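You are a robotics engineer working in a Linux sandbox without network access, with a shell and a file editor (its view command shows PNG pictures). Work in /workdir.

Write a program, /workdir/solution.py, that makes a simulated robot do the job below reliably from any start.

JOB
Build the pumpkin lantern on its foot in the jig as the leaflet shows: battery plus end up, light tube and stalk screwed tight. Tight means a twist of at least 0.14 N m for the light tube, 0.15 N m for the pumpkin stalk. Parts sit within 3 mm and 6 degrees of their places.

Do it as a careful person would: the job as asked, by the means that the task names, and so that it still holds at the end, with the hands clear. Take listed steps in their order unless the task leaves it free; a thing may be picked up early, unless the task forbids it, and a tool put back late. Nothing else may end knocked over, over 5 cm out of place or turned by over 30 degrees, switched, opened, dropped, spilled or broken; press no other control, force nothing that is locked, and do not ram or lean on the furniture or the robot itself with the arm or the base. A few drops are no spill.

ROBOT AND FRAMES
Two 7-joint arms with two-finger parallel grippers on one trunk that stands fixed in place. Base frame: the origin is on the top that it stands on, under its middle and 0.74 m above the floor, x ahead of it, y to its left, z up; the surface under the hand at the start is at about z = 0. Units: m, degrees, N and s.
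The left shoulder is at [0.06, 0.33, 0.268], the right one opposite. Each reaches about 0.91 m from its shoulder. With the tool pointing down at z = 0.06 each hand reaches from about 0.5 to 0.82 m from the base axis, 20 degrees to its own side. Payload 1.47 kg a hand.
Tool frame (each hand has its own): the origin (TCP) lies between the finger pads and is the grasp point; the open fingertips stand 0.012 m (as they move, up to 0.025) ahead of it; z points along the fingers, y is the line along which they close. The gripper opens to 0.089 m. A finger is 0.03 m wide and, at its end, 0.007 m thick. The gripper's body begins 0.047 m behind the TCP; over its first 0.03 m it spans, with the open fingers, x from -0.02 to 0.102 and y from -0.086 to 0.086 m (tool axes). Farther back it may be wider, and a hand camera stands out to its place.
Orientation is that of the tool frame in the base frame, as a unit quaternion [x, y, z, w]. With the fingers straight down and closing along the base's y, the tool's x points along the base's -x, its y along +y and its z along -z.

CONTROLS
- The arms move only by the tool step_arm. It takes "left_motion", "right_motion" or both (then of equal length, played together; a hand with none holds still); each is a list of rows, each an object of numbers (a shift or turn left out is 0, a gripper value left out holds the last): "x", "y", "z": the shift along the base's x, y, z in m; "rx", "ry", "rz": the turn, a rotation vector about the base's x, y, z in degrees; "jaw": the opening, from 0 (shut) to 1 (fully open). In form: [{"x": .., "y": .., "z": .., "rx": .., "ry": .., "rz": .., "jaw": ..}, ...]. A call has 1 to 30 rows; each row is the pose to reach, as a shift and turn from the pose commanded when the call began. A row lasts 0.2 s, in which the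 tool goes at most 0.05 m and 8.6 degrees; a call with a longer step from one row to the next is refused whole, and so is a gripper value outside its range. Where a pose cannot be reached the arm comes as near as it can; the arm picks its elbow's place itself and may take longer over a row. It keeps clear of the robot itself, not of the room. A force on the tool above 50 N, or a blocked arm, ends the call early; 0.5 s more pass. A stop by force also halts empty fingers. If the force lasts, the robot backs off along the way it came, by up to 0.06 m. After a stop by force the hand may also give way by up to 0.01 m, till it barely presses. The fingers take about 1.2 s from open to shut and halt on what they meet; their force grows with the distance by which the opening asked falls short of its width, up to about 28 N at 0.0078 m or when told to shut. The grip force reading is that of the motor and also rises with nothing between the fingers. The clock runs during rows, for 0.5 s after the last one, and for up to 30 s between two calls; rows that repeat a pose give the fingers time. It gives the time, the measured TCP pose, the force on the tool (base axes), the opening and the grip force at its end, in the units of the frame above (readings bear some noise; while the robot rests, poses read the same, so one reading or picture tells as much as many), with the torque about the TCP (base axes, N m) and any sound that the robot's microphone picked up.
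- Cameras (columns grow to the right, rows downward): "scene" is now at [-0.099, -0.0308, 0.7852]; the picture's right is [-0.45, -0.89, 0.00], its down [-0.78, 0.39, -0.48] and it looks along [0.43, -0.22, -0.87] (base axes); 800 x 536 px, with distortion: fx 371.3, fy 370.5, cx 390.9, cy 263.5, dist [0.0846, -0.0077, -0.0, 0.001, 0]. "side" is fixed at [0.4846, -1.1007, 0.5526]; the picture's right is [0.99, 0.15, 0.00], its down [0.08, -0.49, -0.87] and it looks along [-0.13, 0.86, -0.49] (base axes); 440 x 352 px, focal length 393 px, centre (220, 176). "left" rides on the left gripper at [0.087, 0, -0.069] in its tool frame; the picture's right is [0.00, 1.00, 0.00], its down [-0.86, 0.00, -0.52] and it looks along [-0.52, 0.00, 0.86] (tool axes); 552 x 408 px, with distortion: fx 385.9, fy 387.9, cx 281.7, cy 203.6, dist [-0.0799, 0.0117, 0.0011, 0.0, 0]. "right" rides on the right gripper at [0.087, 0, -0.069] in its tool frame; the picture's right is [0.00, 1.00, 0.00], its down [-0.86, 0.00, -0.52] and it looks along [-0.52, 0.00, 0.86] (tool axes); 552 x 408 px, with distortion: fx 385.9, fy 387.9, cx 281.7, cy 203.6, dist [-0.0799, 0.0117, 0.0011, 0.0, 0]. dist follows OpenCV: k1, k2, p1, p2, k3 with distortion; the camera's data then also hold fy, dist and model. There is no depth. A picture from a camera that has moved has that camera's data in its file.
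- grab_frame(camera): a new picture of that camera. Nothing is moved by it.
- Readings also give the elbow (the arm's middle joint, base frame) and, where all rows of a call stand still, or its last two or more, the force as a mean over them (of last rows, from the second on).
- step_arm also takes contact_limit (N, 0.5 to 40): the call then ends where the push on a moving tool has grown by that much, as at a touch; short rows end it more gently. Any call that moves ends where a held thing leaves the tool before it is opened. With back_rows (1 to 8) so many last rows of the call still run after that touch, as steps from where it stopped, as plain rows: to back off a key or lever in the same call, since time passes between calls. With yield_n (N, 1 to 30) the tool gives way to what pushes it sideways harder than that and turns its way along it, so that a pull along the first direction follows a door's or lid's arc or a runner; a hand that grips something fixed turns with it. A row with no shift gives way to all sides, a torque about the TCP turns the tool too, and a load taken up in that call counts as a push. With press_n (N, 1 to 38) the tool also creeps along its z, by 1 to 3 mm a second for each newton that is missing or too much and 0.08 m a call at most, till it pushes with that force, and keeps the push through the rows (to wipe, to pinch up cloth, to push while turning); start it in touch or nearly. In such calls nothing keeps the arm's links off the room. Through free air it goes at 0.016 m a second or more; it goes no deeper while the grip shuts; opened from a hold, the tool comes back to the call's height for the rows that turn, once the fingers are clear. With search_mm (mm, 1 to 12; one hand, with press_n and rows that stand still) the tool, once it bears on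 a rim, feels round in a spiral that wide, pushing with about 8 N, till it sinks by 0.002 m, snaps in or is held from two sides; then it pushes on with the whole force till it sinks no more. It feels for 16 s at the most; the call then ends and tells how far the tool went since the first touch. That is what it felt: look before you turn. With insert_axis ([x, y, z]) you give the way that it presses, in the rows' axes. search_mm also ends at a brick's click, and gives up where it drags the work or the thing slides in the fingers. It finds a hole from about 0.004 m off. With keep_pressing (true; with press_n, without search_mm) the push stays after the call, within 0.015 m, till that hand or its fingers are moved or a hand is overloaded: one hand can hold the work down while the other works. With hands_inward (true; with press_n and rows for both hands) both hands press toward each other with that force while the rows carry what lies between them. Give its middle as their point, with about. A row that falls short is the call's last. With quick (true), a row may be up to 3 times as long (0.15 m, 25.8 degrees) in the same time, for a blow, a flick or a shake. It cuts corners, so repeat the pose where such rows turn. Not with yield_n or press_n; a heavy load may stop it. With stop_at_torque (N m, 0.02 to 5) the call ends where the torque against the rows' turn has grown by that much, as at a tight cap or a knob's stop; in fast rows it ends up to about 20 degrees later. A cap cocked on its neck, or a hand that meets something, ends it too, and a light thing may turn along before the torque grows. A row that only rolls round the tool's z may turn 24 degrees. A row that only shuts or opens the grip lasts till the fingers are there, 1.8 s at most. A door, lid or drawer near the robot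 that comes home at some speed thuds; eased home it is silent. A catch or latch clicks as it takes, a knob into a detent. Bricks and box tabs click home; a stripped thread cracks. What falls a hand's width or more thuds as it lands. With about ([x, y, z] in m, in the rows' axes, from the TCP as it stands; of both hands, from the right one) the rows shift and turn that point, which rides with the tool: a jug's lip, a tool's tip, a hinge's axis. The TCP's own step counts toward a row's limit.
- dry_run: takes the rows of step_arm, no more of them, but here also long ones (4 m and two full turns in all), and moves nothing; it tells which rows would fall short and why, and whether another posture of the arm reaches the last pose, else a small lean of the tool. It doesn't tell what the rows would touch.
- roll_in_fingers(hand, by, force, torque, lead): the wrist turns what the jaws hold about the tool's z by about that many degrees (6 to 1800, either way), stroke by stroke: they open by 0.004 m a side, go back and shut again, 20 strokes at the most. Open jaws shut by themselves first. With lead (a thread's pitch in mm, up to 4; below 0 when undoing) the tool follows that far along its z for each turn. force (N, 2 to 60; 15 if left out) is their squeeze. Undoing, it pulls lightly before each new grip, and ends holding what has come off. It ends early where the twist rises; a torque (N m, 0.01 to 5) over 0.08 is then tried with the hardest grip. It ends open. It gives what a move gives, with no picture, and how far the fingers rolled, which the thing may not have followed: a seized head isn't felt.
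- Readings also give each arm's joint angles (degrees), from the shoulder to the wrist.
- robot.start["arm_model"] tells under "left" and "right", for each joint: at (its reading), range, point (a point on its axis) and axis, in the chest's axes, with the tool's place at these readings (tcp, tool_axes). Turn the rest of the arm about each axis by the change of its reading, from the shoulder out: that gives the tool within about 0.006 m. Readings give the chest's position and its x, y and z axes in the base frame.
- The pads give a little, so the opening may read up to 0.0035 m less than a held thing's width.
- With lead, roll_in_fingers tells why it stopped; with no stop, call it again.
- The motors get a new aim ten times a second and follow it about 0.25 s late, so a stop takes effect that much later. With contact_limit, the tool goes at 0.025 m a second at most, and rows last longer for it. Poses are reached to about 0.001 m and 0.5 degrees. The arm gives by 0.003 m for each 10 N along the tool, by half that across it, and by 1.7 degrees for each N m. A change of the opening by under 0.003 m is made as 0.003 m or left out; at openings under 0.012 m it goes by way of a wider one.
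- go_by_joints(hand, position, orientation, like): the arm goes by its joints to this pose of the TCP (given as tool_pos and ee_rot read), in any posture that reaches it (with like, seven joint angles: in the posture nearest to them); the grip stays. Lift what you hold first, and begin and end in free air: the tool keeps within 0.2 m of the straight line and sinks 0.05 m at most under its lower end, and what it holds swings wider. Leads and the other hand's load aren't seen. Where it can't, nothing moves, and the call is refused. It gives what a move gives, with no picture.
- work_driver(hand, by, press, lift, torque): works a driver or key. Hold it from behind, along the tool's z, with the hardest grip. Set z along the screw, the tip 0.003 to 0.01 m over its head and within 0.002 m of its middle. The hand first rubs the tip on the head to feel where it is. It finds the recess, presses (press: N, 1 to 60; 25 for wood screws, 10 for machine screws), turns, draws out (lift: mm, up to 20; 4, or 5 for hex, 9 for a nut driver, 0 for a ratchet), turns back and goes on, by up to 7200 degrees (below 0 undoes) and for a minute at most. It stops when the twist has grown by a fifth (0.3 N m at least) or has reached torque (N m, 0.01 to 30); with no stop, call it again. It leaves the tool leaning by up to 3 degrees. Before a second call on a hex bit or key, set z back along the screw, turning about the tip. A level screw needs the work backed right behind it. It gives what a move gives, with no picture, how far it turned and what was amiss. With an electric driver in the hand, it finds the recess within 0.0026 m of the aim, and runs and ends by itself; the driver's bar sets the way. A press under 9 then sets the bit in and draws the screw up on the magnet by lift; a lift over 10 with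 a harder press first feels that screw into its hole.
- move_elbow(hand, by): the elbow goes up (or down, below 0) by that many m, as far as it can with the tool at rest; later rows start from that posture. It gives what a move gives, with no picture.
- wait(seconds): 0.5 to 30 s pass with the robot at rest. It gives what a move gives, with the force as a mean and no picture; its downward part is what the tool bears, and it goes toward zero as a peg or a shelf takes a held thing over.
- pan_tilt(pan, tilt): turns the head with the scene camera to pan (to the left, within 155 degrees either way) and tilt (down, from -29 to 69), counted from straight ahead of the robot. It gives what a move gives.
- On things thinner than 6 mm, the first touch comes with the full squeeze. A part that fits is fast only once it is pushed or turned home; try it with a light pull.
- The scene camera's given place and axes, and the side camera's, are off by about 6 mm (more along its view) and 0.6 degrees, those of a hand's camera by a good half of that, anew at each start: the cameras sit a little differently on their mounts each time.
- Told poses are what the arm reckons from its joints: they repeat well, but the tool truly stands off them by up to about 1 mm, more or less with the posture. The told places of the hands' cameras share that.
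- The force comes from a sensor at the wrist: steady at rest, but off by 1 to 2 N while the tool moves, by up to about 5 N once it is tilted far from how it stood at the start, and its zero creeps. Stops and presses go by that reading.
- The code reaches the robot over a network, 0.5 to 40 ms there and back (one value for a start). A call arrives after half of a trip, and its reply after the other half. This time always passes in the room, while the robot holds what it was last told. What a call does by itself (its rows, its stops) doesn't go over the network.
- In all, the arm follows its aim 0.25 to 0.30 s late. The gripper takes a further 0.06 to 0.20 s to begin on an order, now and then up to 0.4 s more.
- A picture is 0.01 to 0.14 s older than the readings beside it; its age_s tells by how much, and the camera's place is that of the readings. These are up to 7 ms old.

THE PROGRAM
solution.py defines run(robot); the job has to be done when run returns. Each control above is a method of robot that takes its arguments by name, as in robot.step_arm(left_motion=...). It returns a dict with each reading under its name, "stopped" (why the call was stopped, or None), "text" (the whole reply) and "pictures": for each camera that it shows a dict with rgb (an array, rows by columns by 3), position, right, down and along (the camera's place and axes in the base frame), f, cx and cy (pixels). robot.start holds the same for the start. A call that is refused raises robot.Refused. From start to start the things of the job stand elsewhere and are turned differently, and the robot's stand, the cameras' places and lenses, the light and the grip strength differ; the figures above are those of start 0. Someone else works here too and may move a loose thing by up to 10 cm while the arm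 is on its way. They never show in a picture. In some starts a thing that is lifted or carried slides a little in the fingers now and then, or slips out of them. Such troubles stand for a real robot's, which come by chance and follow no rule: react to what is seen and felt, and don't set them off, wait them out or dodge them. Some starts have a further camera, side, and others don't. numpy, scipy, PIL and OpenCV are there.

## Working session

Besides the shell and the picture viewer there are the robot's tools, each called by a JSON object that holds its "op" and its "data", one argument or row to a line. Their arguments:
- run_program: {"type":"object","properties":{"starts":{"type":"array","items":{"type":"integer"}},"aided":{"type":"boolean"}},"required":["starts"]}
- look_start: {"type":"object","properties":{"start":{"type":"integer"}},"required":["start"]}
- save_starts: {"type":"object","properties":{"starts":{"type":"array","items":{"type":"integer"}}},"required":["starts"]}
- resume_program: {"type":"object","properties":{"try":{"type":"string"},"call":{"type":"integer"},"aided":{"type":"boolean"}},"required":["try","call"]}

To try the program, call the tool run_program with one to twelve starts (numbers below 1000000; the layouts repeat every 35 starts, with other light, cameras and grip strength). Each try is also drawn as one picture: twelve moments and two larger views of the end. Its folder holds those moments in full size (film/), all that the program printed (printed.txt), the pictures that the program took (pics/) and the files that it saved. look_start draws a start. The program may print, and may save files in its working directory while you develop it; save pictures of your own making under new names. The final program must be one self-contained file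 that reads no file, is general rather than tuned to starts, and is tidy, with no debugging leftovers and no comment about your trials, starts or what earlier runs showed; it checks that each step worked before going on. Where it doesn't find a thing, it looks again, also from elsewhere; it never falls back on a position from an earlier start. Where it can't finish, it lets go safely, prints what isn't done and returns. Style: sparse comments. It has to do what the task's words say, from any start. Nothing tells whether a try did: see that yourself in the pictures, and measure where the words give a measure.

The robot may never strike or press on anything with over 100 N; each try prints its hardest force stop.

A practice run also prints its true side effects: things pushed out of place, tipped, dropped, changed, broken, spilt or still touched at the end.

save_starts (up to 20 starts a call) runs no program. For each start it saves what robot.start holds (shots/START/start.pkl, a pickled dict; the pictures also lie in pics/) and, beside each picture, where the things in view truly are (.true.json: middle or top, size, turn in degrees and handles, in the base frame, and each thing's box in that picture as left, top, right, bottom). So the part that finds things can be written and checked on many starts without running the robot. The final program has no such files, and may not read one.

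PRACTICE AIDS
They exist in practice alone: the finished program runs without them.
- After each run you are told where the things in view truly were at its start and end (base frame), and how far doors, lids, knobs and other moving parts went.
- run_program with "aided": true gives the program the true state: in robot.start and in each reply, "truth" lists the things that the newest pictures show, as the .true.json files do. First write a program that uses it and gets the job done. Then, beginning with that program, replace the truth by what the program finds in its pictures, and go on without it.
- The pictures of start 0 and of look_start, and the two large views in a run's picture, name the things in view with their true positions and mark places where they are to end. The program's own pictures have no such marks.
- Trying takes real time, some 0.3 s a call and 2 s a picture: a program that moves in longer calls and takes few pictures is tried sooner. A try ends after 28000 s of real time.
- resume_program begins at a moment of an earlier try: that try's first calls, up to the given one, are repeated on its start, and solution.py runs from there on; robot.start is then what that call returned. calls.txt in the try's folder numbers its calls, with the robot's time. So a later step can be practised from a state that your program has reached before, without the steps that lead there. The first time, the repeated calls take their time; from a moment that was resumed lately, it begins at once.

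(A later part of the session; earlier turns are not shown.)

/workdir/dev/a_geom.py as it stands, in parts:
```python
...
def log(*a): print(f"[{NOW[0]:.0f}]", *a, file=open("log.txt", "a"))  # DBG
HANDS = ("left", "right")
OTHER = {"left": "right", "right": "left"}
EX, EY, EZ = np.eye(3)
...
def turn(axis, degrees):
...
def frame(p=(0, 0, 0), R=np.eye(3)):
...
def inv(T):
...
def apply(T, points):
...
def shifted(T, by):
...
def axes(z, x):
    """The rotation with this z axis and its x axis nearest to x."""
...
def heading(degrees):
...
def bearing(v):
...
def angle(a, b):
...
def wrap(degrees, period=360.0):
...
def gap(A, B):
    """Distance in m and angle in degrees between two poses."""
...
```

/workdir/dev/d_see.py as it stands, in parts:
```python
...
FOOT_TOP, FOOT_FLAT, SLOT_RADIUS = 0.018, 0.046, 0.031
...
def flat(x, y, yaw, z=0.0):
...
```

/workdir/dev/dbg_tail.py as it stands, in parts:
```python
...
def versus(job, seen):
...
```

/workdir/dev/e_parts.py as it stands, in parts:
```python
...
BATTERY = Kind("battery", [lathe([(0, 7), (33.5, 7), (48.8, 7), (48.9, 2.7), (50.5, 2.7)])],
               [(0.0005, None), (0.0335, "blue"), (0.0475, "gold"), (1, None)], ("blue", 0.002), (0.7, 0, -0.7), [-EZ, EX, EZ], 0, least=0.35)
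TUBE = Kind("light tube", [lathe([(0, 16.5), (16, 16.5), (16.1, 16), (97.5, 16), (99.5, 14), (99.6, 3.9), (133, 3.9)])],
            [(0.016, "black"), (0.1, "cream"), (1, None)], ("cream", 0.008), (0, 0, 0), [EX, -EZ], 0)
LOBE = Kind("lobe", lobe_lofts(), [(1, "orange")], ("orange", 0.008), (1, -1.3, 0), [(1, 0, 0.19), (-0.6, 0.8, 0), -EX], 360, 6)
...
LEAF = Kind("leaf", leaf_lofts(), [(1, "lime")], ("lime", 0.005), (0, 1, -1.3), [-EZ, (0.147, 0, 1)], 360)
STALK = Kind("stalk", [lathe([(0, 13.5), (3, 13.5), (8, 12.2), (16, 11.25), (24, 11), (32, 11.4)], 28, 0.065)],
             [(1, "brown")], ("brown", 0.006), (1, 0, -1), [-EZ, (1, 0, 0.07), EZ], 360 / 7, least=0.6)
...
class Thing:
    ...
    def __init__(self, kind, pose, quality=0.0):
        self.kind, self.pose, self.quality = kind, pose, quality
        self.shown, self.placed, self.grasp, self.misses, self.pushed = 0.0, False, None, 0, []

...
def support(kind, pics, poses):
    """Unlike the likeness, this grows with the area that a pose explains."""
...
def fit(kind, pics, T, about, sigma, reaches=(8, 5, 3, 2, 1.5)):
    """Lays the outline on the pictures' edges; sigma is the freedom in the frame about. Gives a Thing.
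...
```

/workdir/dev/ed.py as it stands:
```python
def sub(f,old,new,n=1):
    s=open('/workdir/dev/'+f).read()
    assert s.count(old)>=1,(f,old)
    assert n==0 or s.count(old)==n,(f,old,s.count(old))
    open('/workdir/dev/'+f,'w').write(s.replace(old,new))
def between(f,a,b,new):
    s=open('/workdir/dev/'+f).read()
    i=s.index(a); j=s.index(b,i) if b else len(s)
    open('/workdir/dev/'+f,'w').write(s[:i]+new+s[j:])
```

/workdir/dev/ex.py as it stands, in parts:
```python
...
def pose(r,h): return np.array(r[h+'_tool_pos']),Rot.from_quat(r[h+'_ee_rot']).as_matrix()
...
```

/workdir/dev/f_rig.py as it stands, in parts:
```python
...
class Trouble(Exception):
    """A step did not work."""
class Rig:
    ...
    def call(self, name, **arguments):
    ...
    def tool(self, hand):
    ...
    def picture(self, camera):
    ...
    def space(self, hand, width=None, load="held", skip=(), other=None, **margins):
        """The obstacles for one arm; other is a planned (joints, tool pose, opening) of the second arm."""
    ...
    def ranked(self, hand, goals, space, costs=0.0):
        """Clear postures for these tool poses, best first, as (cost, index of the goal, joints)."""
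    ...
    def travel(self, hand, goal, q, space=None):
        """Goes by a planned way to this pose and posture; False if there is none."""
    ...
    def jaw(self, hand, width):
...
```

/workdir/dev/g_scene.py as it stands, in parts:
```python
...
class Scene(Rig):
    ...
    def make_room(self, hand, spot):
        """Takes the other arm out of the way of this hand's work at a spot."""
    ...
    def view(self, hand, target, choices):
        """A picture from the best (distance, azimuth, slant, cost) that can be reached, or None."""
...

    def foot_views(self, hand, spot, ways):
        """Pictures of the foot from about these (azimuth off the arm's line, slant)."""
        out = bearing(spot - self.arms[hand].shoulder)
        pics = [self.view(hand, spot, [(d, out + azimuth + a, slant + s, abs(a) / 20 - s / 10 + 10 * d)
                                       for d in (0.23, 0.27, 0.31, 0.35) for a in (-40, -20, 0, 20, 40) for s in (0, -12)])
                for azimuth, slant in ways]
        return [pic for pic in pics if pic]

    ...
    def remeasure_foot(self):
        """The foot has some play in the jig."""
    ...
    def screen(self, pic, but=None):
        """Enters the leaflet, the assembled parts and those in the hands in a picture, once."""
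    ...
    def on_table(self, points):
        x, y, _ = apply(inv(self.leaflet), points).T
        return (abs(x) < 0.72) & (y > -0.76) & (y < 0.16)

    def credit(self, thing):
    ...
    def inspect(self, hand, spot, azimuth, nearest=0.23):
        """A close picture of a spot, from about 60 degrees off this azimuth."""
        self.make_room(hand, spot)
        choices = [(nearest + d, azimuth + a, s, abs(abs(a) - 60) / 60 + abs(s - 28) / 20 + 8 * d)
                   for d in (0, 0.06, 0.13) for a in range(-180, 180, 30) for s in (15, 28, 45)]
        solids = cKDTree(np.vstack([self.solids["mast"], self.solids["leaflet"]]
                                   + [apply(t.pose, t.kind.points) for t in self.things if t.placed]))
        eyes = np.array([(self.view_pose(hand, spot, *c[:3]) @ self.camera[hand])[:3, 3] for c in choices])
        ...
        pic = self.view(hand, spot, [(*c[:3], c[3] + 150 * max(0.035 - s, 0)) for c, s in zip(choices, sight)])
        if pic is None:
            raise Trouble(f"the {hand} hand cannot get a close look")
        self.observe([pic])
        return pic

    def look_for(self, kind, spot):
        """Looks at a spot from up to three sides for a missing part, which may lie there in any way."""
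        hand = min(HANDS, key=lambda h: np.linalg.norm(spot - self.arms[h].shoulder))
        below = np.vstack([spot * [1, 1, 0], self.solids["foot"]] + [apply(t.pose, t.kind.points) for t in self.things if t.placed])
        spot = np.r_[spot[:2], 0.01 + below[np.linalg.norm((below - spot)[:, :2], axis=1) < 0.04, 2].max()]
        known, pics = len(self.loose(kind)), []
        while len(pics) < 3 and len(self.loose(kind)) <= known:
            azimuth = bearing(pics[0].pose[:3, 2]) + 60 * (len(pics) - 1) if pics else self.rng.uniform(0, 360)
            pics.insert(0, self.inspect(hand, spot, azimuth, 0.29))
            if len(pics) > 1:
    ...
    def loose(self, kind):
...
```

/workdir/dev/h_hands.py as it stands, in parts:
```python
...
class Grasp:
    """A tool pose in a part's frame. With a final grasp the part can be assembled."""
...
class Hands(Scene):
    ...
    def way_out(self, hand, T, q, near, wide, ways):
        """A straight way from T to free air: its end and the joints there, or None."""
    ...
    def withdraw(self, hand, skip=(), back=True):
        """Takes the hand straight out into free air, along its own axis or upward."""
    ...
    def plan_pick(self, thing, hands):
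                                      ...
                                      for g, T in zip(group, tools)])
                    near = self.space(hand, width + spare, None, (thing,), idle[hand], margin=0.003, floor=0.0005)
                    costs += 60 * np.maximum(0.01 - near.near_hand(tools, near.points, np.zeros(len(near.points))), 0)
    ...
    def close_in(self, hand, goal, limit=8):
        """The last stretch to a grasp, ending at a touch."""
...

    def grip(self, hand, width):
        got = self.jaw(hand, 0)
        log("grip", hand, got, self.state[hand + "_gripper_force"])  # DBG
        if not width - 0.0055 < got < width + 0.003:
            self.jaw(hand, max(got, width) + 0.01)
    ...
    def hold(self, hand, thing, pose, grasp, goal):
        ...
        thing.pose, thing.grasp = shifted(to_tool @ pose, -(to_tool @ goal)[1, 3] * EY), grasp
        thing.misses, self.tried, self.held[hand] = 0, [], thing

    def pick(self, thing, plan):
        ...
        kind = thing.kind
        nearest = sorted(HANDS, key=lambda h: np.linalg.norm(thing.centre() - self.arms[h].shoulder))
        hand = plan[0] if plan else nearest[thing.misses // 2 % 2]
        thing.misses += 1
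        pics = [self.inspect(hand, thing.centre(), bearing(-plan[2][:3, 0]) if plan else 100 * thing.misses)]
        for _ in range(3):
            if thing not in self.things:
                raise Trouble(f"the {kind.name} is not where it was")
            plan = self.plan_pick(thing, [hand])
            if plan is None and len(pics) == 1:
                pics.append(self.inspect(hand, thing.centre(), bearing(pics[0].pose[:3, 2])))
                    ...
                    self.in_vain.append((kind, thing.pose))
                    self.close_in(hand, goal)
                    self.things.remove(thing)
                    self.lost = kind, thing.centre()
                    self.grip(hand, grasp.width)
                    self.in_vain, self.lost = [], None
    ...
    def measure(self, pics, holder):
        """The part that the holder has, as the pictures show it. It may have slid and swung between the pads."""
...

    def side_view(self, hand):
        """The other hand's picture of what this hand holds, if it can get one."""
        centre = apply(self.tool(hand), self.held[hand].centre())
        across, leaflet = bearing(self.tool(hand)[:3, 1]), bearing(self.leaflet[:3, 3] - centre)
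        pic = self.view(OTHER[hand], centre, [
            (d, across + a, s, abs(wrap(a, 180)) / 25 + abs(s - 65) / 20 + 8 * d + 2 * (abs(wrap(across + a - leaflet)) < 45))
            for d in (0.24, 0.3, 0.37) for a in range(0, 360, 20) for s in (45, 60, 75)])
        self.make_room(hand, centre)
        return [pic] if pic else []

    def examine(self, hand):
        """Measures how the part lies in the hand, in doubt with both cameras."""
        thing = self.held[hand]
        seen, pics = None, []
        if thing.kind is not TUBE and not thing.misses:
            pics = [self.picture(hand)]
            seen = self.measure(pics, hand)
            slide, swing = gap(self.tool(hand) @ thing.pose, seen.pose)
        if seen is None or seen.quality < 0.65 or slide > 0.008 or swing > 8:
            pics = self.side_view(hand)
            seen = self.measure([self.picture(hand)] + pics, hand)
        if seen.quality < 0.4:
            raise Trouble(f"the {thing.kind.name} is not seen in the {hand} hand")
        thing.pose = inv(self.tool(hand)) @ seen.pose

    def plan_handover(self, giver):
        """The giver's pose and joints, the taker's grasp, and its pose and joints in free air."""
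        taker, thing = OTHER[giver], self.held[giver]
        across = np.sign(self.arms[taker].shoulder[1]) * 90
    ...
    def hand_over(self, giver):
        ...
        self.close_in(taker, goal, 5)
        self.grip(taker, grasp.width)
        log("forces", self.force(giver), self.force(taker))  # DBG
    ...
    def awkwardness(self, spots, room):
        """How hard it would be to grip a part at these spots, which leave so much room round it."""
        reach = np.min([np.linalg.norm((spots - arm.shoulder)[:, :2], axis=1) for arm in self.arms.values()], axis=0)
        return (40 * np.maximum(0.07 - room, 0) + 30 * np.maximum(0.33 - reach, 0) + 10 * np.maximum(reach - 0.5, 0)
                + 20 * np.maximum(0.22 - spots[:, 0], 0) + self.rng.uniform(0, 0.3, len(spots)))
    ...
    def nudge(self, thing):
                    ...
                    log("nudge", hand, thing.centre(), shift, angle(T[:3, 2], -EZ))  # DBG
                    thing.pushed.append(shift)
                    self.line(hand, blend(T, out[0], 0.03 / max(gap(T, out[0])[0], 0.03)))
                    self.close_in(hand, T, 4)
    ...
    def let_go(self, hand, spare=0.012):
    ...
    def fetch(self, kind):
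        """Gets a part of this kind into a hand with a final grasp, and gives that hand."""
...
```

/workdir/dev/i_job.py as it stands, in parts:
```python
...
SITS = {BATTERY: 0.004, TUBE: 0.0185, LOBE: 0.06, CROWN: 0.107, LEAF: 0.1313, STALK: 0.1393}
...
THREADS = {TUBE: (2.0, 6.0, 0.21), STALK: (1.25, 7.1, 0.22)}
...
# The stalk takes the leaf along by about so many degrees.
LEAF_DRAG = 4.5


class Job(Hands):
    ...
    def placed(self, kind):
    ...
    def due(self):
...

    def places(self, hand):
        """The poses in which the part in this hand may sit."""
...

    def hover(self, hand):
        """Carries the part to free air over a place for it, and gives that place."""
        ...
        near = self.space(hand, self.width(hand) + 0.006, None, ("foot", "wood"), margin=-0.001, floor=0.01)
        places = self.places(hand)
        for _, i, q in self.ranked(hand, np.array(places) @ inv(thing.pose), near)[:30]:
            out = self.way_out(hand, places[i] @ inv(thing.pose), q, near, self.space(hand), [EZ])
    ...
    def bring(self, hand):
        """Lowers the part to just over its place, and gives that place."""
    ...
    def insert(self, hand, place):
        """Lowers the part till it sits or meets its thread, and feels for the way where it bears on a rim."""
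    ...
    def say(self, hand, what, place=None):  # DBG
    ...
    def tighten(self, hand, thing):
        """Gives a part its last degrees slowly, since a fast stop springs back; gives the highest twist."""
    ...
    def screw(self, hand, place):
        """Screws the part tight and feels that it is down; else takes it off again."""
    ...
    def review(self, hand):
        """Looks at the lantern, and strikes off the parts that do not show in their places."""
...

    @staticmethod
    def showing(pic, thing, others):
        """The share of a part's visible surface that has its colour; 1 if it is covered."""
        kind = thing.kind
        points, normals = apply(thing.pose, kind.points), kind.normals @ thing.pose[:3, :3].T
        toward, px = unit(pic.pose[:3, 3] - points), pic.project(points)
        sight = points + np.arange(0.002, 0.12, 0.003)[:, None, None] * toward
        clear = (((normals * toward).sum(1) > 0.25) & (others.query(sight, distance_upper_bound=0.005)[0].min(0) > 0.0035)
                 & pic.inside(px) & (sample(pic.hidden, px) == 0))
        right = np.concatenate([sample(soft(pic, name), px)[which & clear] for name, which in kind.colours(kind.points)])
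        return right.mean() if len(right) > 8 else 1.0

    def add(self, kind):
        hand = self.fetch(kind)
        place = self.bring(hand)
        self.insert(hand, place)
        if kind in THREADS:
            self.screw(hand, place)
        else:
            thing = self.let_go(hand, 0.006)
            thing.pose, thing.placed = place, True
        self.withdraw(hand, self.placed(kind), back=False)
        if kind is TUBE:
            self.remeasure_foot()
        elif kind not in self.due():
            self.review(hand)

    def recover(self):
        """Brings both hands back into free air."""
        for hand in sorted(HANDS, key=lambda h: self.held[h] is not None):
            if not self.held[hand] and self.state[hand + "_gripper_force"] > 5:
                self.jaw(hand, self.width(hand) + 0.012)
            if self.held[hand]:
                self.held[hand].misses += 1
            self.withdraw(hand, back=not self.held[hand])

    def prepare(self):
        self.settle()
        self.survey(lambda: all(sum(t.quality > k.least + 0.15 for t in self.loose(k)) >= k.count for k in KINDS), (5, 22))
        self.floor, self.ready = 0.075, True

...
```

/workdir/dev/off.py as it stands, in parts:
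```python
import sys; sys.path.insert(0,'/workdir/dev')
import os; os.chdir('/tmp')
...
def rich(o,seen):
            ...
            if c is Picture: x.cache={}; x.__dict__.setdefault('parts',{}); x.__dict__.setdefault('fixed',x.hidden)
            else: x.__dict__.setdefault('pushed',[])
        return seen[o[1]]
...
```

```bash
cd /workdir/dev; cat > /tmp/e.py <<'E'
import sys; sys.path.insert(0,'/workdir/dev')
from ed import *
# phantoms
sub('g_scene.py','''        return (abs(x) < 0.72) & (y > -0.76) & (y < 0.16)
''','''        return (abs(x) < 0.72) & (y > -0.76) & (y < 0.16) & (points[:, 0] > -0.12) & (self.reach(points) < 0.86)

    def reach(self, points):
        return np.min([np.linalg.norm((points - arm.shoulder)[:, :2], axis=1) for arm in self.arms.values()], axis=0)
''')
sub('h_hands.py','''        reach = np.min([np.linalg.norm((spots - arm.shoulder)[:, :2], axis=1) for arm in self.arms.values()], axis=0)
''','''        reach = self.reach(spots)
''')
sub('g_scene.py','''        if pic is None:
            raise Trouble(f"the {hand} hand cannot get a close look")
''','''        if pic is None:
            self.things = [t for t in self.things if t.placed or np.linalg.norm(t.centre() - spot) > 0.01]
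            raise Trouble(f"the {hand} hand cannot get a close look")
''')
sub('g_scene.py','''        known, pics = len(self.loose(kind)), []
        while len(pics) < 3 and len(self.loose(kind)) <= known:
''','''        known, pics = self.loose(kind), []
        while len(pics) < 3 and not any(t not in known and np.linalg.norm(t.centre() - spot) < 0.3 for t in self.loose(kind)):
''')
sub('g_scene.py','''        hand = min(HANDS, key=lambda h: np.linalg.norm(spot - self.arms[h].shoulder))
        below''','''        hand = self.by_shoulder(spot)[0]
        below''')
sub('g_scene.py','''    def foot_views(''','''    def by_shoulder(self, spot):
        return sorted(HANDS, key=lambda h: np.linalg.norm(self.arms[h].shoulder - spot))

    def foot_views(''')
sub('h_hands.py','''        nearest = sorted(HANDS, key=lambda h: np.linalg.norm(thing.centre() - self.arms[h].shoulder))
        hand = plan[0] if plan else nearest[thing.misses // 2 % 2]
''','''        hand = plan[0] if plan else self.by_shoulder(thing.centre())[thing.misses // 2 % 2]
''')
sub('h_hands.py','''            if thing not in self.things:
                raise Trouble(f"the {kind.name} is not where it was")
''','''            if thing not in self.things:
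                self.lost = (kind, thing.centre()) if len(pics) > 1 else None
                raise Trouble(f"the {kind.name} is not where it was")
''')
# bumps
sub('e_parts.py','''self.misses, self.pushed = 0.0, False, None, 0, []''','''self.misses, self.pushed, self.berth = 0.0, False, None, 0, [], 0.003''')
sub('h_hands.py','''(thing,), idle[hand], margin=0.003, floor=0.0005)''','''(thing,), idle[hand], margin=thing.berth, floor=0.0005)''')
sub('h_hands.py','''                    self.close_in(hand, goal)
                    self.things.remove(thing)
''','''                    thing.berth = min(thing.berth + 0.002, 0.007)
                    self.close_in(hand, goal)
                    self.things.remove(thing)
''')
sub('h_hands.py','''        thing.misses, self.tried, self.held[hand] = 0, [], thing''','''        thing.misses, thing.berth, self.tried, self.held[hand] = 0, 0.003, [], thing''')
sub('h_hands.py','''                    thing.pushed.append(shift)
''','''                    thing.pushed, thing.berth = thing.pushed + [shift], 0.003
''')
sub('h_hands.py','''    def grip(self, hand, width):
        got = self.jaw(hand, 0)
''','''    def grip(self, hand, grasp):
        got, width = self.jaw(hand, 0), grasp.width
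''')
sub('h_hands.py','''got < width + 0.003:''','''got < width + (0.003 if grasp.final else 0.005):''')
sub('h_hands.py','''self.grip(hand, grasp.width)''','''self.grip(hand, grasp)''')
sub('h_hands.py','''self.grip(taker, grasp.width)''','''self.grip(taker, grasp)''')
# examine
between('h_hands.py','''    def side_view(''','''    def plan_handover(''','''    def side_view(self, hand):
        """The other hand's picture of what this hand holds, if it can get one."""
        thing = self.held[hand]
        centre = apply(self.tool(hand), thing.centre())
        across, leaflet = bearing(self.tool(hand)[:3, 1]), bearing(self.leaflet[:3, 3] - centre)
        pic = self.view(OTHER[hand], centre, [
            (d, across + a, s, abs(wrap(a, 180)) / 25 + abs(s - 65) / 20 + 8 * d + 2 * (abs(wrap(across + a - leaflet)) < 45)
             + self.rng.uniform(0, 2 * thing.misses))
            for d in (0.24, 0.3, 0.37) for a in range(0, 360, 20) for s in (45, 60, 75)])
        self.make_room(hand, centre)
        return [pic] if pic else []

    def examine(self, hand):
        """Measures how the part lies in the hand, in doubt with both cameras."""
        thing, seen = self.held[hand], None
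        if thing.kind is not TUBE:
            seen = self.measure([self.picture(hand)], hand)
            slide, swing = gap(self.tool(hand) @ thing.pose, seen.pose)
            seen = seen if slide < 0.008 and swing < 8 and seen.quality > 0.5 else None
        if seen is None or seen.quality < 0.65 or thing.misses:
            pics = self.side_view(hand)
            both = self.measure([self.picture(hand)] + pics, hand)
            seen = both if both.quality > 0.4 else seen
        if seen is None:
            raise Trouble(f"the {thing.kind.name} is not seen in the {hand} hand")
        thing.pose = inv(self.tool(hand)) @ seen.pose

''')
# job
between('i_job.py','''    def places(self, hand):''','''    def hover(''','''    def places(self, hand, kind, flipped=False):
        """The poses in which the next part of this kind may sit."""
        foot = self.foot[hand] @ flat(0, 0, 0, SITS[kind])
        if kind is not LOBE:
            return [foot @ flat(0, 0, a) for a in ([LEAF_DRAG] if kind is LEAF else range(0, 360, 30))]
        slots = [foot @ flat(0, 0, a) @ frame(SLOT_RADIUS * EX, turn(EX, 180 * flipped)) for a in range(0, 360, 60)]
        return [T for T in slots if all(gap(T, t.pose)[0] > 0.015 for t in self.placed(LOBE))]

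''')
sub('i_job.py','''        places = self.places(hand)
''','''        places = self.places(hand, thing.kind, thing.pose[2, 2] > 0)
''')
between('i_job.py','''    def add(self, kind):''','''    def recover(''','''    @staticmethod
    def sighted(kind, pics, place):
        """The part as the pictures show it near this place, where a leaf may point any way."""
        if kind is LEAF:
            poses = [place @ flat(0, 0, a) for a in range(0, 360, 4)]
            place = poses[support(kind, pics, poses).argmax()]
        return fit(kind, pics, place, place, np.array([0.002, 0.002, 0.002, 0.03, 0.03, 0.1 if kind.symmetry else 1e-4]))

    def fell_in(self, kind, spot):
        """Looks whether a part that was lost at this spot has dropped into its place, and gives the hand that saw it there."""
        hand = self.by_shoulder(spot)[0]
        top = apply(self.foot[hand], (SITS[kind] + 0.03 * (kind is BATTERY)) * EZ)
        if kind in THREADS or kind is not self.due()[0] or np.linalg.norm((spot - top)[:2]) > 0.08:
            return None
        pics = [self.inspect(hand, top, bearing(top - spot))]
        pics.append(self.inspect(hand, top, bearing(pics[0].pose[:3, 2])))
        for place in self.places(hand, kind)[:6 if kind is LOBE else 1]:
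            seen = self.sighted(kind, pics, place)
            log("fell", kind.name, f"q{seen.quality:.2f} s{seen.shown:.2f}", (seen.pose - place)[:3, 3] * 1000, angle(seen.pose[:3, 2], EZ), self.versus(seen))  # DBG
            if seen.quality > 0.55 and seen.shown > 0.25 and gap(seen.pose, place)[0] < 0.003 and angle(seen.pose[:3, 2], EZ) < 4:
                seen.placed = True
                self.things = [t for t in self.things if t.kind is not kind or np.linalg.norm(t.centre() - seen.centre()) > 0.03]
                self.things.append(seen)
                self.lost = None
                return hand
        return None

    def descend(self, hand, tools, opening, skip):
        """Brings the open hand straight down to the best of these poses."""
        self.jaw(hand, opening)
        near = self.space(hand, opening, None, skip, margin=0.0, floor=0.01)
        for _, i, q in self.ranked(hand, tools, near)[:10]:
            out = self.way_out(hand, tools[i], q, near, self.space(hand), [EZ])
            if out and self.travel(hand, *out):
                return self.close_in(hand, tools[i], 4)
        raise Trouble(f"the {hand} hand cannot get to the top of the lantern")

    def align_leaf(self, hand, wanted, allowed):
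        """Turns the leaf by its blade till it points so many degrees off the foot's x axis; tells whether it had to."""
        leaf, = self.placed(LEAF)
        place = self.foot[hand] @ flat(0, 0, wanted, SITS[LEAF])
        for k in range(9):
            pic = self.view(hand, apply(leaf.pose, 0.02 * EX), [
                (d, bearing(leaf.pose[:3, 0]) + a, s, abs(abs(a) - 180) / 90 + s / 20 + 10 * d + self.rng.uniform(0, k))
                for d in (0.2, 0.25, 0.31) for a in range(-180, 180, 30) for s in (8, 18, 30)])
            if pic is None:
                break
            self.screen(pic, leaf)
            seen = self.sighted(LEAF, [pic], place)
            off = bearing(seen.pose[:3, :3].T @ place[:3, 0])
            log("align", f"q{seen.quality:.2f} s{seen.shown:.2f} off {off:.1f}", (seen.pose - place)[:3, 3] * 1000, [(t["name"][-5:], t["yaw"]) for t in self.truth or [] if t["name"][-4:] in ("leaf", "foot", "tube", "talk", "rown")], round(bearing(self.foot[hand][:3, 0]), 1))  # DBG
            if seen.quality < 0.5:
                continue
            leaf.pose = place @ flat(0, 0, -off)
            if abs(off) < allowed:
                return self.turned
            grasps = [shifted(leaf.pose @ g.pose, (seen.pose - place)[:3, 3] * [1, 1, 0]) for g in BLADE]
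            self.descend(hand, grasps, 0.046, self.placed(LEAF) + self.placed(STALK))
            self.jaw(hand, 0.031)
            by, self.turned = float(np.clip(off, -45, 45)), True
            rows = int(abs(by) / 3) + 1
            self.call("step_arm", **{hand + "_motion": [{"rz": by * min((n + 1) / rows, 1)} for n in range(rows + 2)]},
                      about=(seen.pose - self.tool(hand))[:3, 3].tolist())
            self.say(hand, "turned")  # DBG
            self.jaw(hand, 0.046)
            leaf.pose = leaf.pose @ flat(0, 0, by)
            self.withdraw(hand, self.placed(LEAF) + self.placed(STALK), back=False)
        raise Trouble("the leaf does not point the right way")

    def retighten(self, hand):
        stalk, = self.placed(STALK)
        tools = [frame(apply(stalk.pose, stalk.grasp.pose[2, 3] * EZ), axes(-EZ, heading(a))) for a in range(0, 360, 30)]
        self.descend(hand, tools, stalk.grasp.width + 0.014, [stalk])
        twist = self.tighten(hand, stalk)
        self.withdraw(hand, [stalk], back=False)
        return twist

    def add(self, kind):
        hand = self.lost and self.fell_in(*self.lost)
        if not hand:
            hand = self.fetch(kind)
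            place = self.bring(hand)
            self.insert(hand, place)
            if kind in THREADS:
                self.screw(hand, place)
            else:
                thing = self.let_go(hand, 0.006)
                thing.pose, thing.placed = place, True
            self.withdraw(hand, self.placed(kind), back=False)
        self.turned = False
        if kind is LEAF:
            self.align_leaf(hand, LEAF_DRAG, 3)
        if kind is STALK:
            self.align_leaf(hand, 7, 1.5)
            self.retighten(hand)
            self.align_leaf(hand, 0, 2)
            self.retighten(hand)
            self.align_leaf(hand, 0, 30)
        if kind is TUBE:
            self.remeasure_foot()
        elif kind not in self.due():
            self.review(hand)

''')
sub('i_job.py','''LEAF_DRAG = 4.5
''','''LEAF_DRAG = 4.5
BLADE = [Grasp([31, 0, -4], -EZ, side * EX, 32) for side in (1, -1)]
''')
E
python3 /tmp/e.py && sed -i "s/x.__dict__.setdefault('pushed',\[\])/x.__dict__.setdefault('pushed',[]); x.__dict__.setdefault('berth',0.003)/" off.py && python3 build.py
```

```text
2482 lines
```

{"op": "run_program", "data": {
  "starts": [25,27,28,29,30,31,32,17],
  "aided": true
}}

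```text
start 25: the program ran to its end; ended at 1078 s after 608 calls; force stops 0; side effects: none; picture: runs/039_start25/film.png
truly, at the start (base frame, m): battery middle [0.491, 0.247, 0.025], turned -113.0 degrees; pumpkin lobe middle [0.26, 0.271, 0.019], turned 21.0 degrees; pumpkin lobe middle [0.461, 0.448, 0.019], turned 116.0 degrees; pumpkin lobe middle [0.67, 0.237, 0.019], turned 47.0 degrees; pumpkin lobe middle [0.528, 0.155, 0.019], turned 80.0 degrees; pumpkin lobe middle [0.179, -0.149, 0.018], turned 60.0 degrees; pumpkin lobe middle [0.33, 0.106, 0.019], turned 63.0 degrees; pumpkin crown middle [0.697, 0.394, 0.012], turned 58.0 degrees; pumpkin leaf middle [0.25, -0.234, 0.004], turned -74.0 degrees; light tube middle [0.2, -0.028, 0.016], turned -127.0 degrees; pumpkin stalk middle [0.086, -0.088, 0.016], turned -48.0 degrees; lantern leaflet middle [0.571, -0.065, 0.133], turned -134.0 degrees; lantern foot middle [0.375, 0.191, 0.016], turned -135.0 degrees
truly, at the end (base frame, m): battery middle [0.375, 0.191, 0.029], turned -119.0 degrees; pumpkin lobe middle [0.419, 0.177, 0.06], turned -17.0 degrees; pumpkin lobe middle [0.33, 0.204, 0.06], turned 162.0 degrees; pumpkin lobe middle [0.408, 0.222, 0.06], turned 43.0 degrees; pumpkin lobe middle [0.341, 0.159, 0.06], turned -137.0 degrees; pumpkin lobe middle [0.364, 0.236, 0.06], turned 103.0 degrees; pumpkin lobe middle [0.385, 0.145, 0.06], turned -77.0 degrees; pumpkin crown middle [0.374, 0.19, 0.119], turned 31.0 degrees; pumpkin leaf middle [0.359, 0.177, 0.135], turned -137.0 degrees; light tube middle [0.375, 0.191, 0.085], turned -178.0 degrees; pumpkin stalk middle [0.375, 0.191, 0.155], turned 21.0 degrees; lantern leaflet middle [0.571, -0.065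, 0.133], turned -134.0 degrees
The lantern is built.

start 27: the program ran to its end; ended at 1009 s after 531 calls; force stops 0; side effects: none; picture: runs/039_start27/film.png
truly, at the start (base frame, m): battery middle [0.341, 0.402, 0.025], turned 97.0 degrees; pumpkin lobe middle [0.656, 0.338, 0.019], turned -173.0 degrees; pumpkin lobe middle [0.701, 0.401, 0.019], turned -129.0 degrees; pumpkin lobe middle [0.273, 0.356, 0.019], turned 145.0 degrees; pumpkin lobe middle [0.072, 0.142, 0.019], turned 48.0 degrees; pumpkin lobe middle [0.164, 0.192, 0.019], turned -72.0 degrees; pumpkin lobe middle [0.433, 0.062, 0.019], turned -55.0 degrees; pumpkin crown middle [0.608, 0.539, 0.012], turned -19.0 degrees; pumpkin leaf middle [0.21, -0.075, 0.004], turned 178.0 degrees; light tube middle [0.207, 0.285, 0.016], turned -159.0 degrees; pumpkin stalk middle [0.321, 0.064, 0.016], turned -47.0 degrees; lantern foot middle [0.375, 0.191, 0.016], turned -135.0 degrees; lantern leaflet middle [0.679, 0.048, 0.133], turned -133.0 degrees
truly, at the end (base frame, m): battery middle [0.375, 0.191, 0.029], turned 62.0 degrees; pumpkin lobe middle [0.341, 0.159, 0.06], turned -137.0 degrees; pumpkin lobe middle [0.419, 0.177, 0.06], turned -17.0 degrees; pumpkin lobe middle [0.385, 0.146, 0.06], turned -77.0 degrees; pumpkin lobe middle [0.331, 0.204, 0.06], turned 163.0 degrees; pumpkin lobe middle [0.364, 0.236, 0.06], turned 103.0 degrees; pumpkin lobe middle [0.408, 0.222, 0.06], turned 43.0 degrees; pumpkin crown middle [0.375, 0.19, 0.119], turned -108.0 degrees; pumpkin leaf middle [0.36, 0.177, 0.135], turned -138.0 degrees; light tube middle [0.375, 0.191, 0.085], turned -167.0 degrees; pumpkin stalk middle [0.375, 0.191, 0.155], turned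 -68.0 degrees
The lantern is built.

start 28: the program ran to its end; ended at 1197 s after 651 calls; force stops 0; side effects: none; picture: runs/039_start28/film.png
truly, at the start (base frame, m): battery middle [0.47, 0.211, 0.025], turned 3.0 degrees; pumpkin lobe middle [0.325, 0.441, 0.019], turned -112.0 degrees; pumpkin lobe middle [0.616, 0.399, 0.019], turned -65.0 degrees; pumpkin lobe middle [0.476, 0.595, 0.019], turned -48.0 degrees; pumpkin lobe middle [0.35, 0.076, 0.019], turned -101.0 degrees; pumpkin lobe middle [0.148, 0.071, 0.019], turned -86.0 degrees; pumpkin lobe middle [0.303, 0.125, 0.019], turned 73.0 degrees; pumpkin crown middle [0.744, 0.326, 0.012], turned 18.0 degrees; pumpkin leaf middle [0.326, 0.297, 0.004], turned 146.0 degrees; light tube middle [0.214, -0.02, 0.016], turned 31.0 degrees; pumpkin stalk middle [0.109, -0.041, 0.016], turned -124.0 degrees; lantern leaflet middle [0.618, -0.017, 0.133], turned -137.0 degrees; lantern foot middle [0.375, 0.191, 0.016], turned -135.0 degrees
truly, at the end (base frame, m): battery middle [0.375, 0.191, 0.029], turned -1.0 degrees; pumpkin lobe middle [0.419, 0.177, 0.06], turned -17.0 degrees; pumpkin lobe middle [0.341, 0.159, 0.06], turned -137.0 degrees; pumpkin lobe middle [0.33, 0.204, 0.06], turned 163.0 degrees; pumpkin lobe middle [0.364, 0.236, 0.06], turned 103.0 degrees; pumpkin lobe middle [0.408, 0.222, 0.06], turned 43.0 degrees; pumpkin lobe middle [0.385, 0.146, 0.06], turned -77.0 degrees; pumpkin crown middle [0.375, 0.191, 0.119], turned 80.0 degrees; pumpkin leaf middle [0.359, 0.178, 0.135], turned -138.0 degrees; light tube middle [0.375, 0.191, 0.085], turned -122.0 degrees; pumpkin stalk middle [0.375, 0.191, 0.155], turned 179.0 degrees; lantern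 leaflet middle [0.618, -0.017, 0.133], turned -137.0 degrees
The lantern is built.

start 29: the program ran to its end; ended at 1080 s after 569 calls; force stops 0; side effects: none; picture: runs/039_start29/film.png
truly, at the start (base frame, m): battery middle [0.371, 0.363, 0.025], turned 173.0 degrees; pumpkin lobe middle [0.499, 0.404, 0.019], turned -41.0 degrees; pumpkin lobe middle [0.197, 0.25, 0.019], turned 31.0 degrees; pumpkin lobe middle [0.66, 0.33, 0.019], turned 168.0 degrees; pumpkin lobe middle [0.526, 0.21, 0.019], turned -27.0 degrees; pumpkin lobe middle [0.416, 0.298, 0.019], turned 96.0 degrees; pumpkin lobe middle [0.284, 0.152, 0.019], turned -124.0 degrees; pumpkin crown middle [0.755, 0.451, 0.012], turned -87.0 degrees; pumpkin leaf middle [0.144, -0.038, 0.004], turned -131.0 degrees; light tube middle [0.353, 0.029, 0.016], turned -121.0 degrees; pumpkin stalk middle [0.407, -0.175, 0.016], turned -9.0 degrees; lantern leaflet middle [0.632, 0.007, 0.133], turned -126.0 degrees; lantern foot middle [0.375, 0.191, 0.016], turned -135.0 degrees
truly, at the end (base frame, m): battery middle [0.375, 0.191, 0.029], turned 118.0 degrees; pumpkin lobe middle [0.33, 0.201, 0.06], turned 167.0 degrees; pumpkin lobe middle [0.361, 0.235, 0.06], turned 107.0 degrees; pumpkin lobe middle [0.406, 0.225, 0.06], turned 47.0 degrees; pumpkin lobe middle [0.42, 0.181, 0.06], turned -13.0 degrees; pumpkin lobe middle [0.343, 0.157, 0.06], turned -133.0 degrees; pumpkin lobe middle [0.388, 0.147, 0.06], turned -73.0 degrees; pumpkin crown middle [0.374, 0.192, 0.119], turned 157.0 degrees; pumpkin leaf middle [0.361, 0.176, 0.135], turned -136.0 degrees; light tube middle [0.375, 0.191, 0.085], turned 167.0 degrees; pumpkin stalk middle [0.375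, 0.191, 0.155], turned 31.0 degrees
add: the leaf does not point the right way
The lantern is built.

start 30: the program ran to its end; ended at 1121 s after 586 calls; force stops 0; side effects: none; picture: runs/039_start30/film.png
truly, at the start (base frame, m): battery middle [0.502, 0.093, 0.025], turned -118.0 degrees; pumpkin lobe middle [0.448, -0.068, 0.019], turned 154.0 degrees; pumpkin lobe middle [0.452, 0.176, 0.019], turned 10.0 degrees; pumpkin lobe middle [0.256, -0.172, 0.019], turned -66.0 degrees; pumpkin lobe middle [0.199, -0.374, 0.019], turned 125.0 degrees; pumpkin lobe middle [0.494, -0.273, 0.019], turned -111.0 degrees; pumpkin lobe middle [0.424, -0.188, 0.019], turned 0.0 degrees; pumpkin crown middle [0.62, 0.155, 0.012], turned 176.0 degrees; pumpkin leaf middle [0.445, -0.375, 0.004], turned -39.0 degrees; light tube middle [0.171, -0.162, 0.016], turned 148.0 degrees; pumpkin stalk middle [0.358, -0.346, 0.016], turned -101.0 degrees; lantern leaflet middle [0.623, -0.167, 0.133], turned -91.0 degrees; lantern foot middle [0.33, -0.1, 0.016], turned -90.0 degrees
truly, at the end (base frame, m): battery middle [0.331, -0.1, 0.029], turned -140.0 degrees; pumpkin lobe middle [0.369, -0.075, 0.06], turned 32.0 degrees; pumpkin lobe middle [0.332, -0.146, 0.06], turned -88.0 degrees; pumpkin lobe middle [0.328, -0.054, 0.06], turned 92.0 degrees; pumpkin lobe middle [0.291, -0.125, 0.06], turned -147.0 degrees; pumpkin lobe middle [0.289, -0.078, 0.06], turned 152.0 degrees; pumpkin lobe middle [0.371, -0.122, 0.06], turned -28.0 degrees; pumpkin crown middle [0.33, -0.1, 0.119], turned 177.0 degrees; pumpkin leaf middle [0.332, -0.12, 0.135], turned -88.0 degrees; light tube middle [0.33, -0.1, 0.085], turned 98.0 degrees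; pumpkin stalk middle [0.33, -0.1, 0.155], turned -44.0 degrees; lantern foot middle [0.33, -0.1, 0.016], turned -88.0 degrees
add: the leaf does not point the right way
The lantern is built.

start 31: the program ran to its end; ended at 1171 s after 598 calls; force stops 0; side effects: none; picture: runs/039_start31/film.png
truly, at the start (base frame, m): battery middle [0.221, 0.162, 0.025], turned 172.0 degrees; pumpkin lobe middle [0.211, -0.098, 0.019], turned -145.0 degrees; pumpkin lobe middle [0.488, -0.156, 0.019], turned -104.0 degrees; pumpkin lobe middle [0.174, -0.005, 0.019], turned 169.0 degrees; pumpkin lobe middle [0.298, -0.192, 0.019], turned 134.0 degrees; pumpkin lobe middle [0.467, -0.077, 0.019], turned -160.0 degrees; pumpkin lobe middle [0.244, -0.4, 0.019], turned 133.0 degrees; pumpkin crown middle [0.456, 0.284, 0.012], turned 44.0 degrees; pumpkin leaf middle [0.367, -0.388, 0.004], turned 114.0 degrees; light tube middle [0.152, -0.153, 0.016], turned -177.0 degrees; pumpkin stalk middle [0.538, -0.38, 0.016], turned 63.0 degrees; lantern foot middle [0.33, -0.1, 0.016], turned -90.0 degrees; lantern leaflet middle [0.636, -0.115, 0.133], turned -91.0 degrees
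truly, at the end (base frame, m): battery middle [0.33, -0.101, 0.029], turned 169.0 degrees; pumpkin lobe middle [0.371, -0.122, 0.06], turned -28.0 degrees; pumpkin lobe middle [0.289, -0.079, 0.06], turned 153.0 degrees; pumpkin lobe middle [0.332, -0.146, 0.06], turned -87.0 degrees; pumpkin lobe middle [0.369, -0.075, 0.06], turned 32.0 degrees; pumpkin lobe middle [0.328, -0.054, 0.06], turned 92.0 degrees; pumpkin lobe middle [0.291, -0.125, 0.06], turned -148.0 degrees; pumpkin crown middle [0.33, -0.1, 0.119], turned 5.0 degrees; pumpkin leaf middle [0.33, -0.12, 0.135], turned -92.0 degrees; light tube middle [0.33, -0.1, 0.085], turned 86.0 degrees; pumpkin stalk middle [0.33, -0.1, 0.155], turned 47.0 degrees
add: the lobe slipped out of the left hand
add: the leaf does not point the right way
The lantern is built.

start 32: the program ran to its end; ended at 1273 s after 673 calls; force stops 0; side effects: none; picture: runs/039_start32/film.png
truly, at the start (base frame, m): battery middle [0.05, -0.09, 0.025], turned 94.0 degrees; pumpkin lobe middle [0.237, -0.163, 0.019], turned -46.0 degrees; pumpkin lobe middle [0.142, 0.153, 0.019], turned -39.0 degrees; pumpkin lobe middle [0.547, -0.202, 0.019], turned -130.0 degrees; pumpkin lobe middle [0.178, -0.275, 0.019], turned -51.0 degrees; pumpkin lobe middle [0.399, -0.414, 0.019], turned 178.0 degrees; pumpkin lobe middle [0.615, -0.218, 0.019], turned -31.0 degrees; pumpkin crown middle [0.352, 0.194, 0.012], turned -88.0 degrees; pumpkin leaf middle [0.543, -0.401, 0.004], turned 60.0 degrees; light tube middle [0.452, -0.514, 0.016], turned -32.0 degrees; pumpkin stalk middle [0.382, -0.304, 0.016], turned -76.0 degrees; lantern leaflet middle [0.605, 0.003, 0.133], turned -47.0 degrees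; lantern foot middle [0.375, -0.191, 0.016], turned -45.0 degrees
truly, at the end (base frame, m): battery middle [0.375, -0.191, 0.029], turned 112.0 degrees; pumpkin lobe middle [0.362, -0.235, 0.06], turned -107.0 degrees; pumpkin lobe middle [0.406, -0.224, 0.06], turned -47.0 degrees; pumpkin lobe middle [0.33, -0.201, 0.06], turned -167.0 degrees; pumpkin lobe middle [0.388, -0.146, 0.06], turned 73.0 degrees; pumpkin lobe middle [0.42, -0.18, 0.06], turned 13.0 degrees; pumpkin lobe middle [0.343, -0.157, 0.06], turned 133.0 degrees; pumpkin crown middle [0.375, -0.19, 0.119], turned -60.0 degrees; pumpkin leaf middle [0.39, -0.205, 0.135], turned -46.0 degrees; light tube middle [0.375, -0.191, 0.085], turned 124.0 degrees; pumpkin stalk middle [0.375, -0.191, 0.155], turned -102.0 degrees; lantern leaflet middle [0.605, 0.003, 0.133], turned -47.0 degrees
add: the battery cannot be brought to its place
add: the battery cannot be brought to its place
add: the battery cannot be brought to its place
The lantern is built.

start 17: the program ran to its end; ended at 1149 s after 625 calls; force stops 0; side effects: none; picture: runs/039_start17/film.png
truly, at the start (base frame, m): battery middle [0.18, -0.046, 0.025], turned 13.0 degrees; pumpkin lobe middle [0.089, -0.12, 0.019], turned -126.0 degrees; pumpkin lobe middle [0.371, 0.196, 0.019], turned 82.0 degrees; pumpkin lobe middle [0.101, 0.113, 0.019], turned 118.0 degrees; pumpkin lobe middle [0.245, -0.286, 0.019], turned 125.0 degrees; pumpkin lobe middle [0.255, -0.143, 0.019], turned 16.0 degrees; pumpkin lobe middle [0.306, -0.108, 0.019], turned -29.0 degrees; pumpkin crown middle [0.235, 0.03, 0.012], turned 47.0 degrees; pumpkin leaf middle [0.583, -0.449, 0.004], turned -142.0 degrees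; light tube middle [0.758, -0.324, 0.016], turned 16.0 degrees; pumpkin stalk middle [0.427, -0.322, 0.016], turned 51.0 degrees; lantern leaflet middle [0.594, -0.026, 0.133], turned -52.0 degrees; lantern foot middle [0.375, -0.191, 0.016], turned -45.0 degrees
truly, at the end (base frame, m): battery middle [0.374, -0.191, 0.029], turned -18.0 degrees; pumpkin lobe middle [0.361, -0.235, 0.06], turned -107.0 degrees; pumpkin lobe middle [0.329, -0.202, 0.06], turned -167.0 degrees; pumpkin lobe middle [0.343, -0.157, 0.06], turned 133.0 degrees; pumpkin lobe middle [0.388, -0.147, 0.06], turned 73.0 degrees; pumpkin lobe middle [0.406, -0.225, 0.06], turned -47.0 degrees; pumpkin lobe middle [0.42, -0.181, 0.06], turned 13.0 degrees; pumpkin crown middle [0.375, -0.191, 0.119], turned 0.0 degrees; pumpkin leaf middle [0.389, -0.205, 0.135], turned -43.0 degrees; light tube middle [0.375, -0.191, 0.085], turned 87.0 degrees; pumpkin stalk middle [0.375, -0.191, 0.155], turned 41.0 degrees
add: the light tube slipped out of the right hand
add: the leaf does not point the right way
The lantern is built.
```

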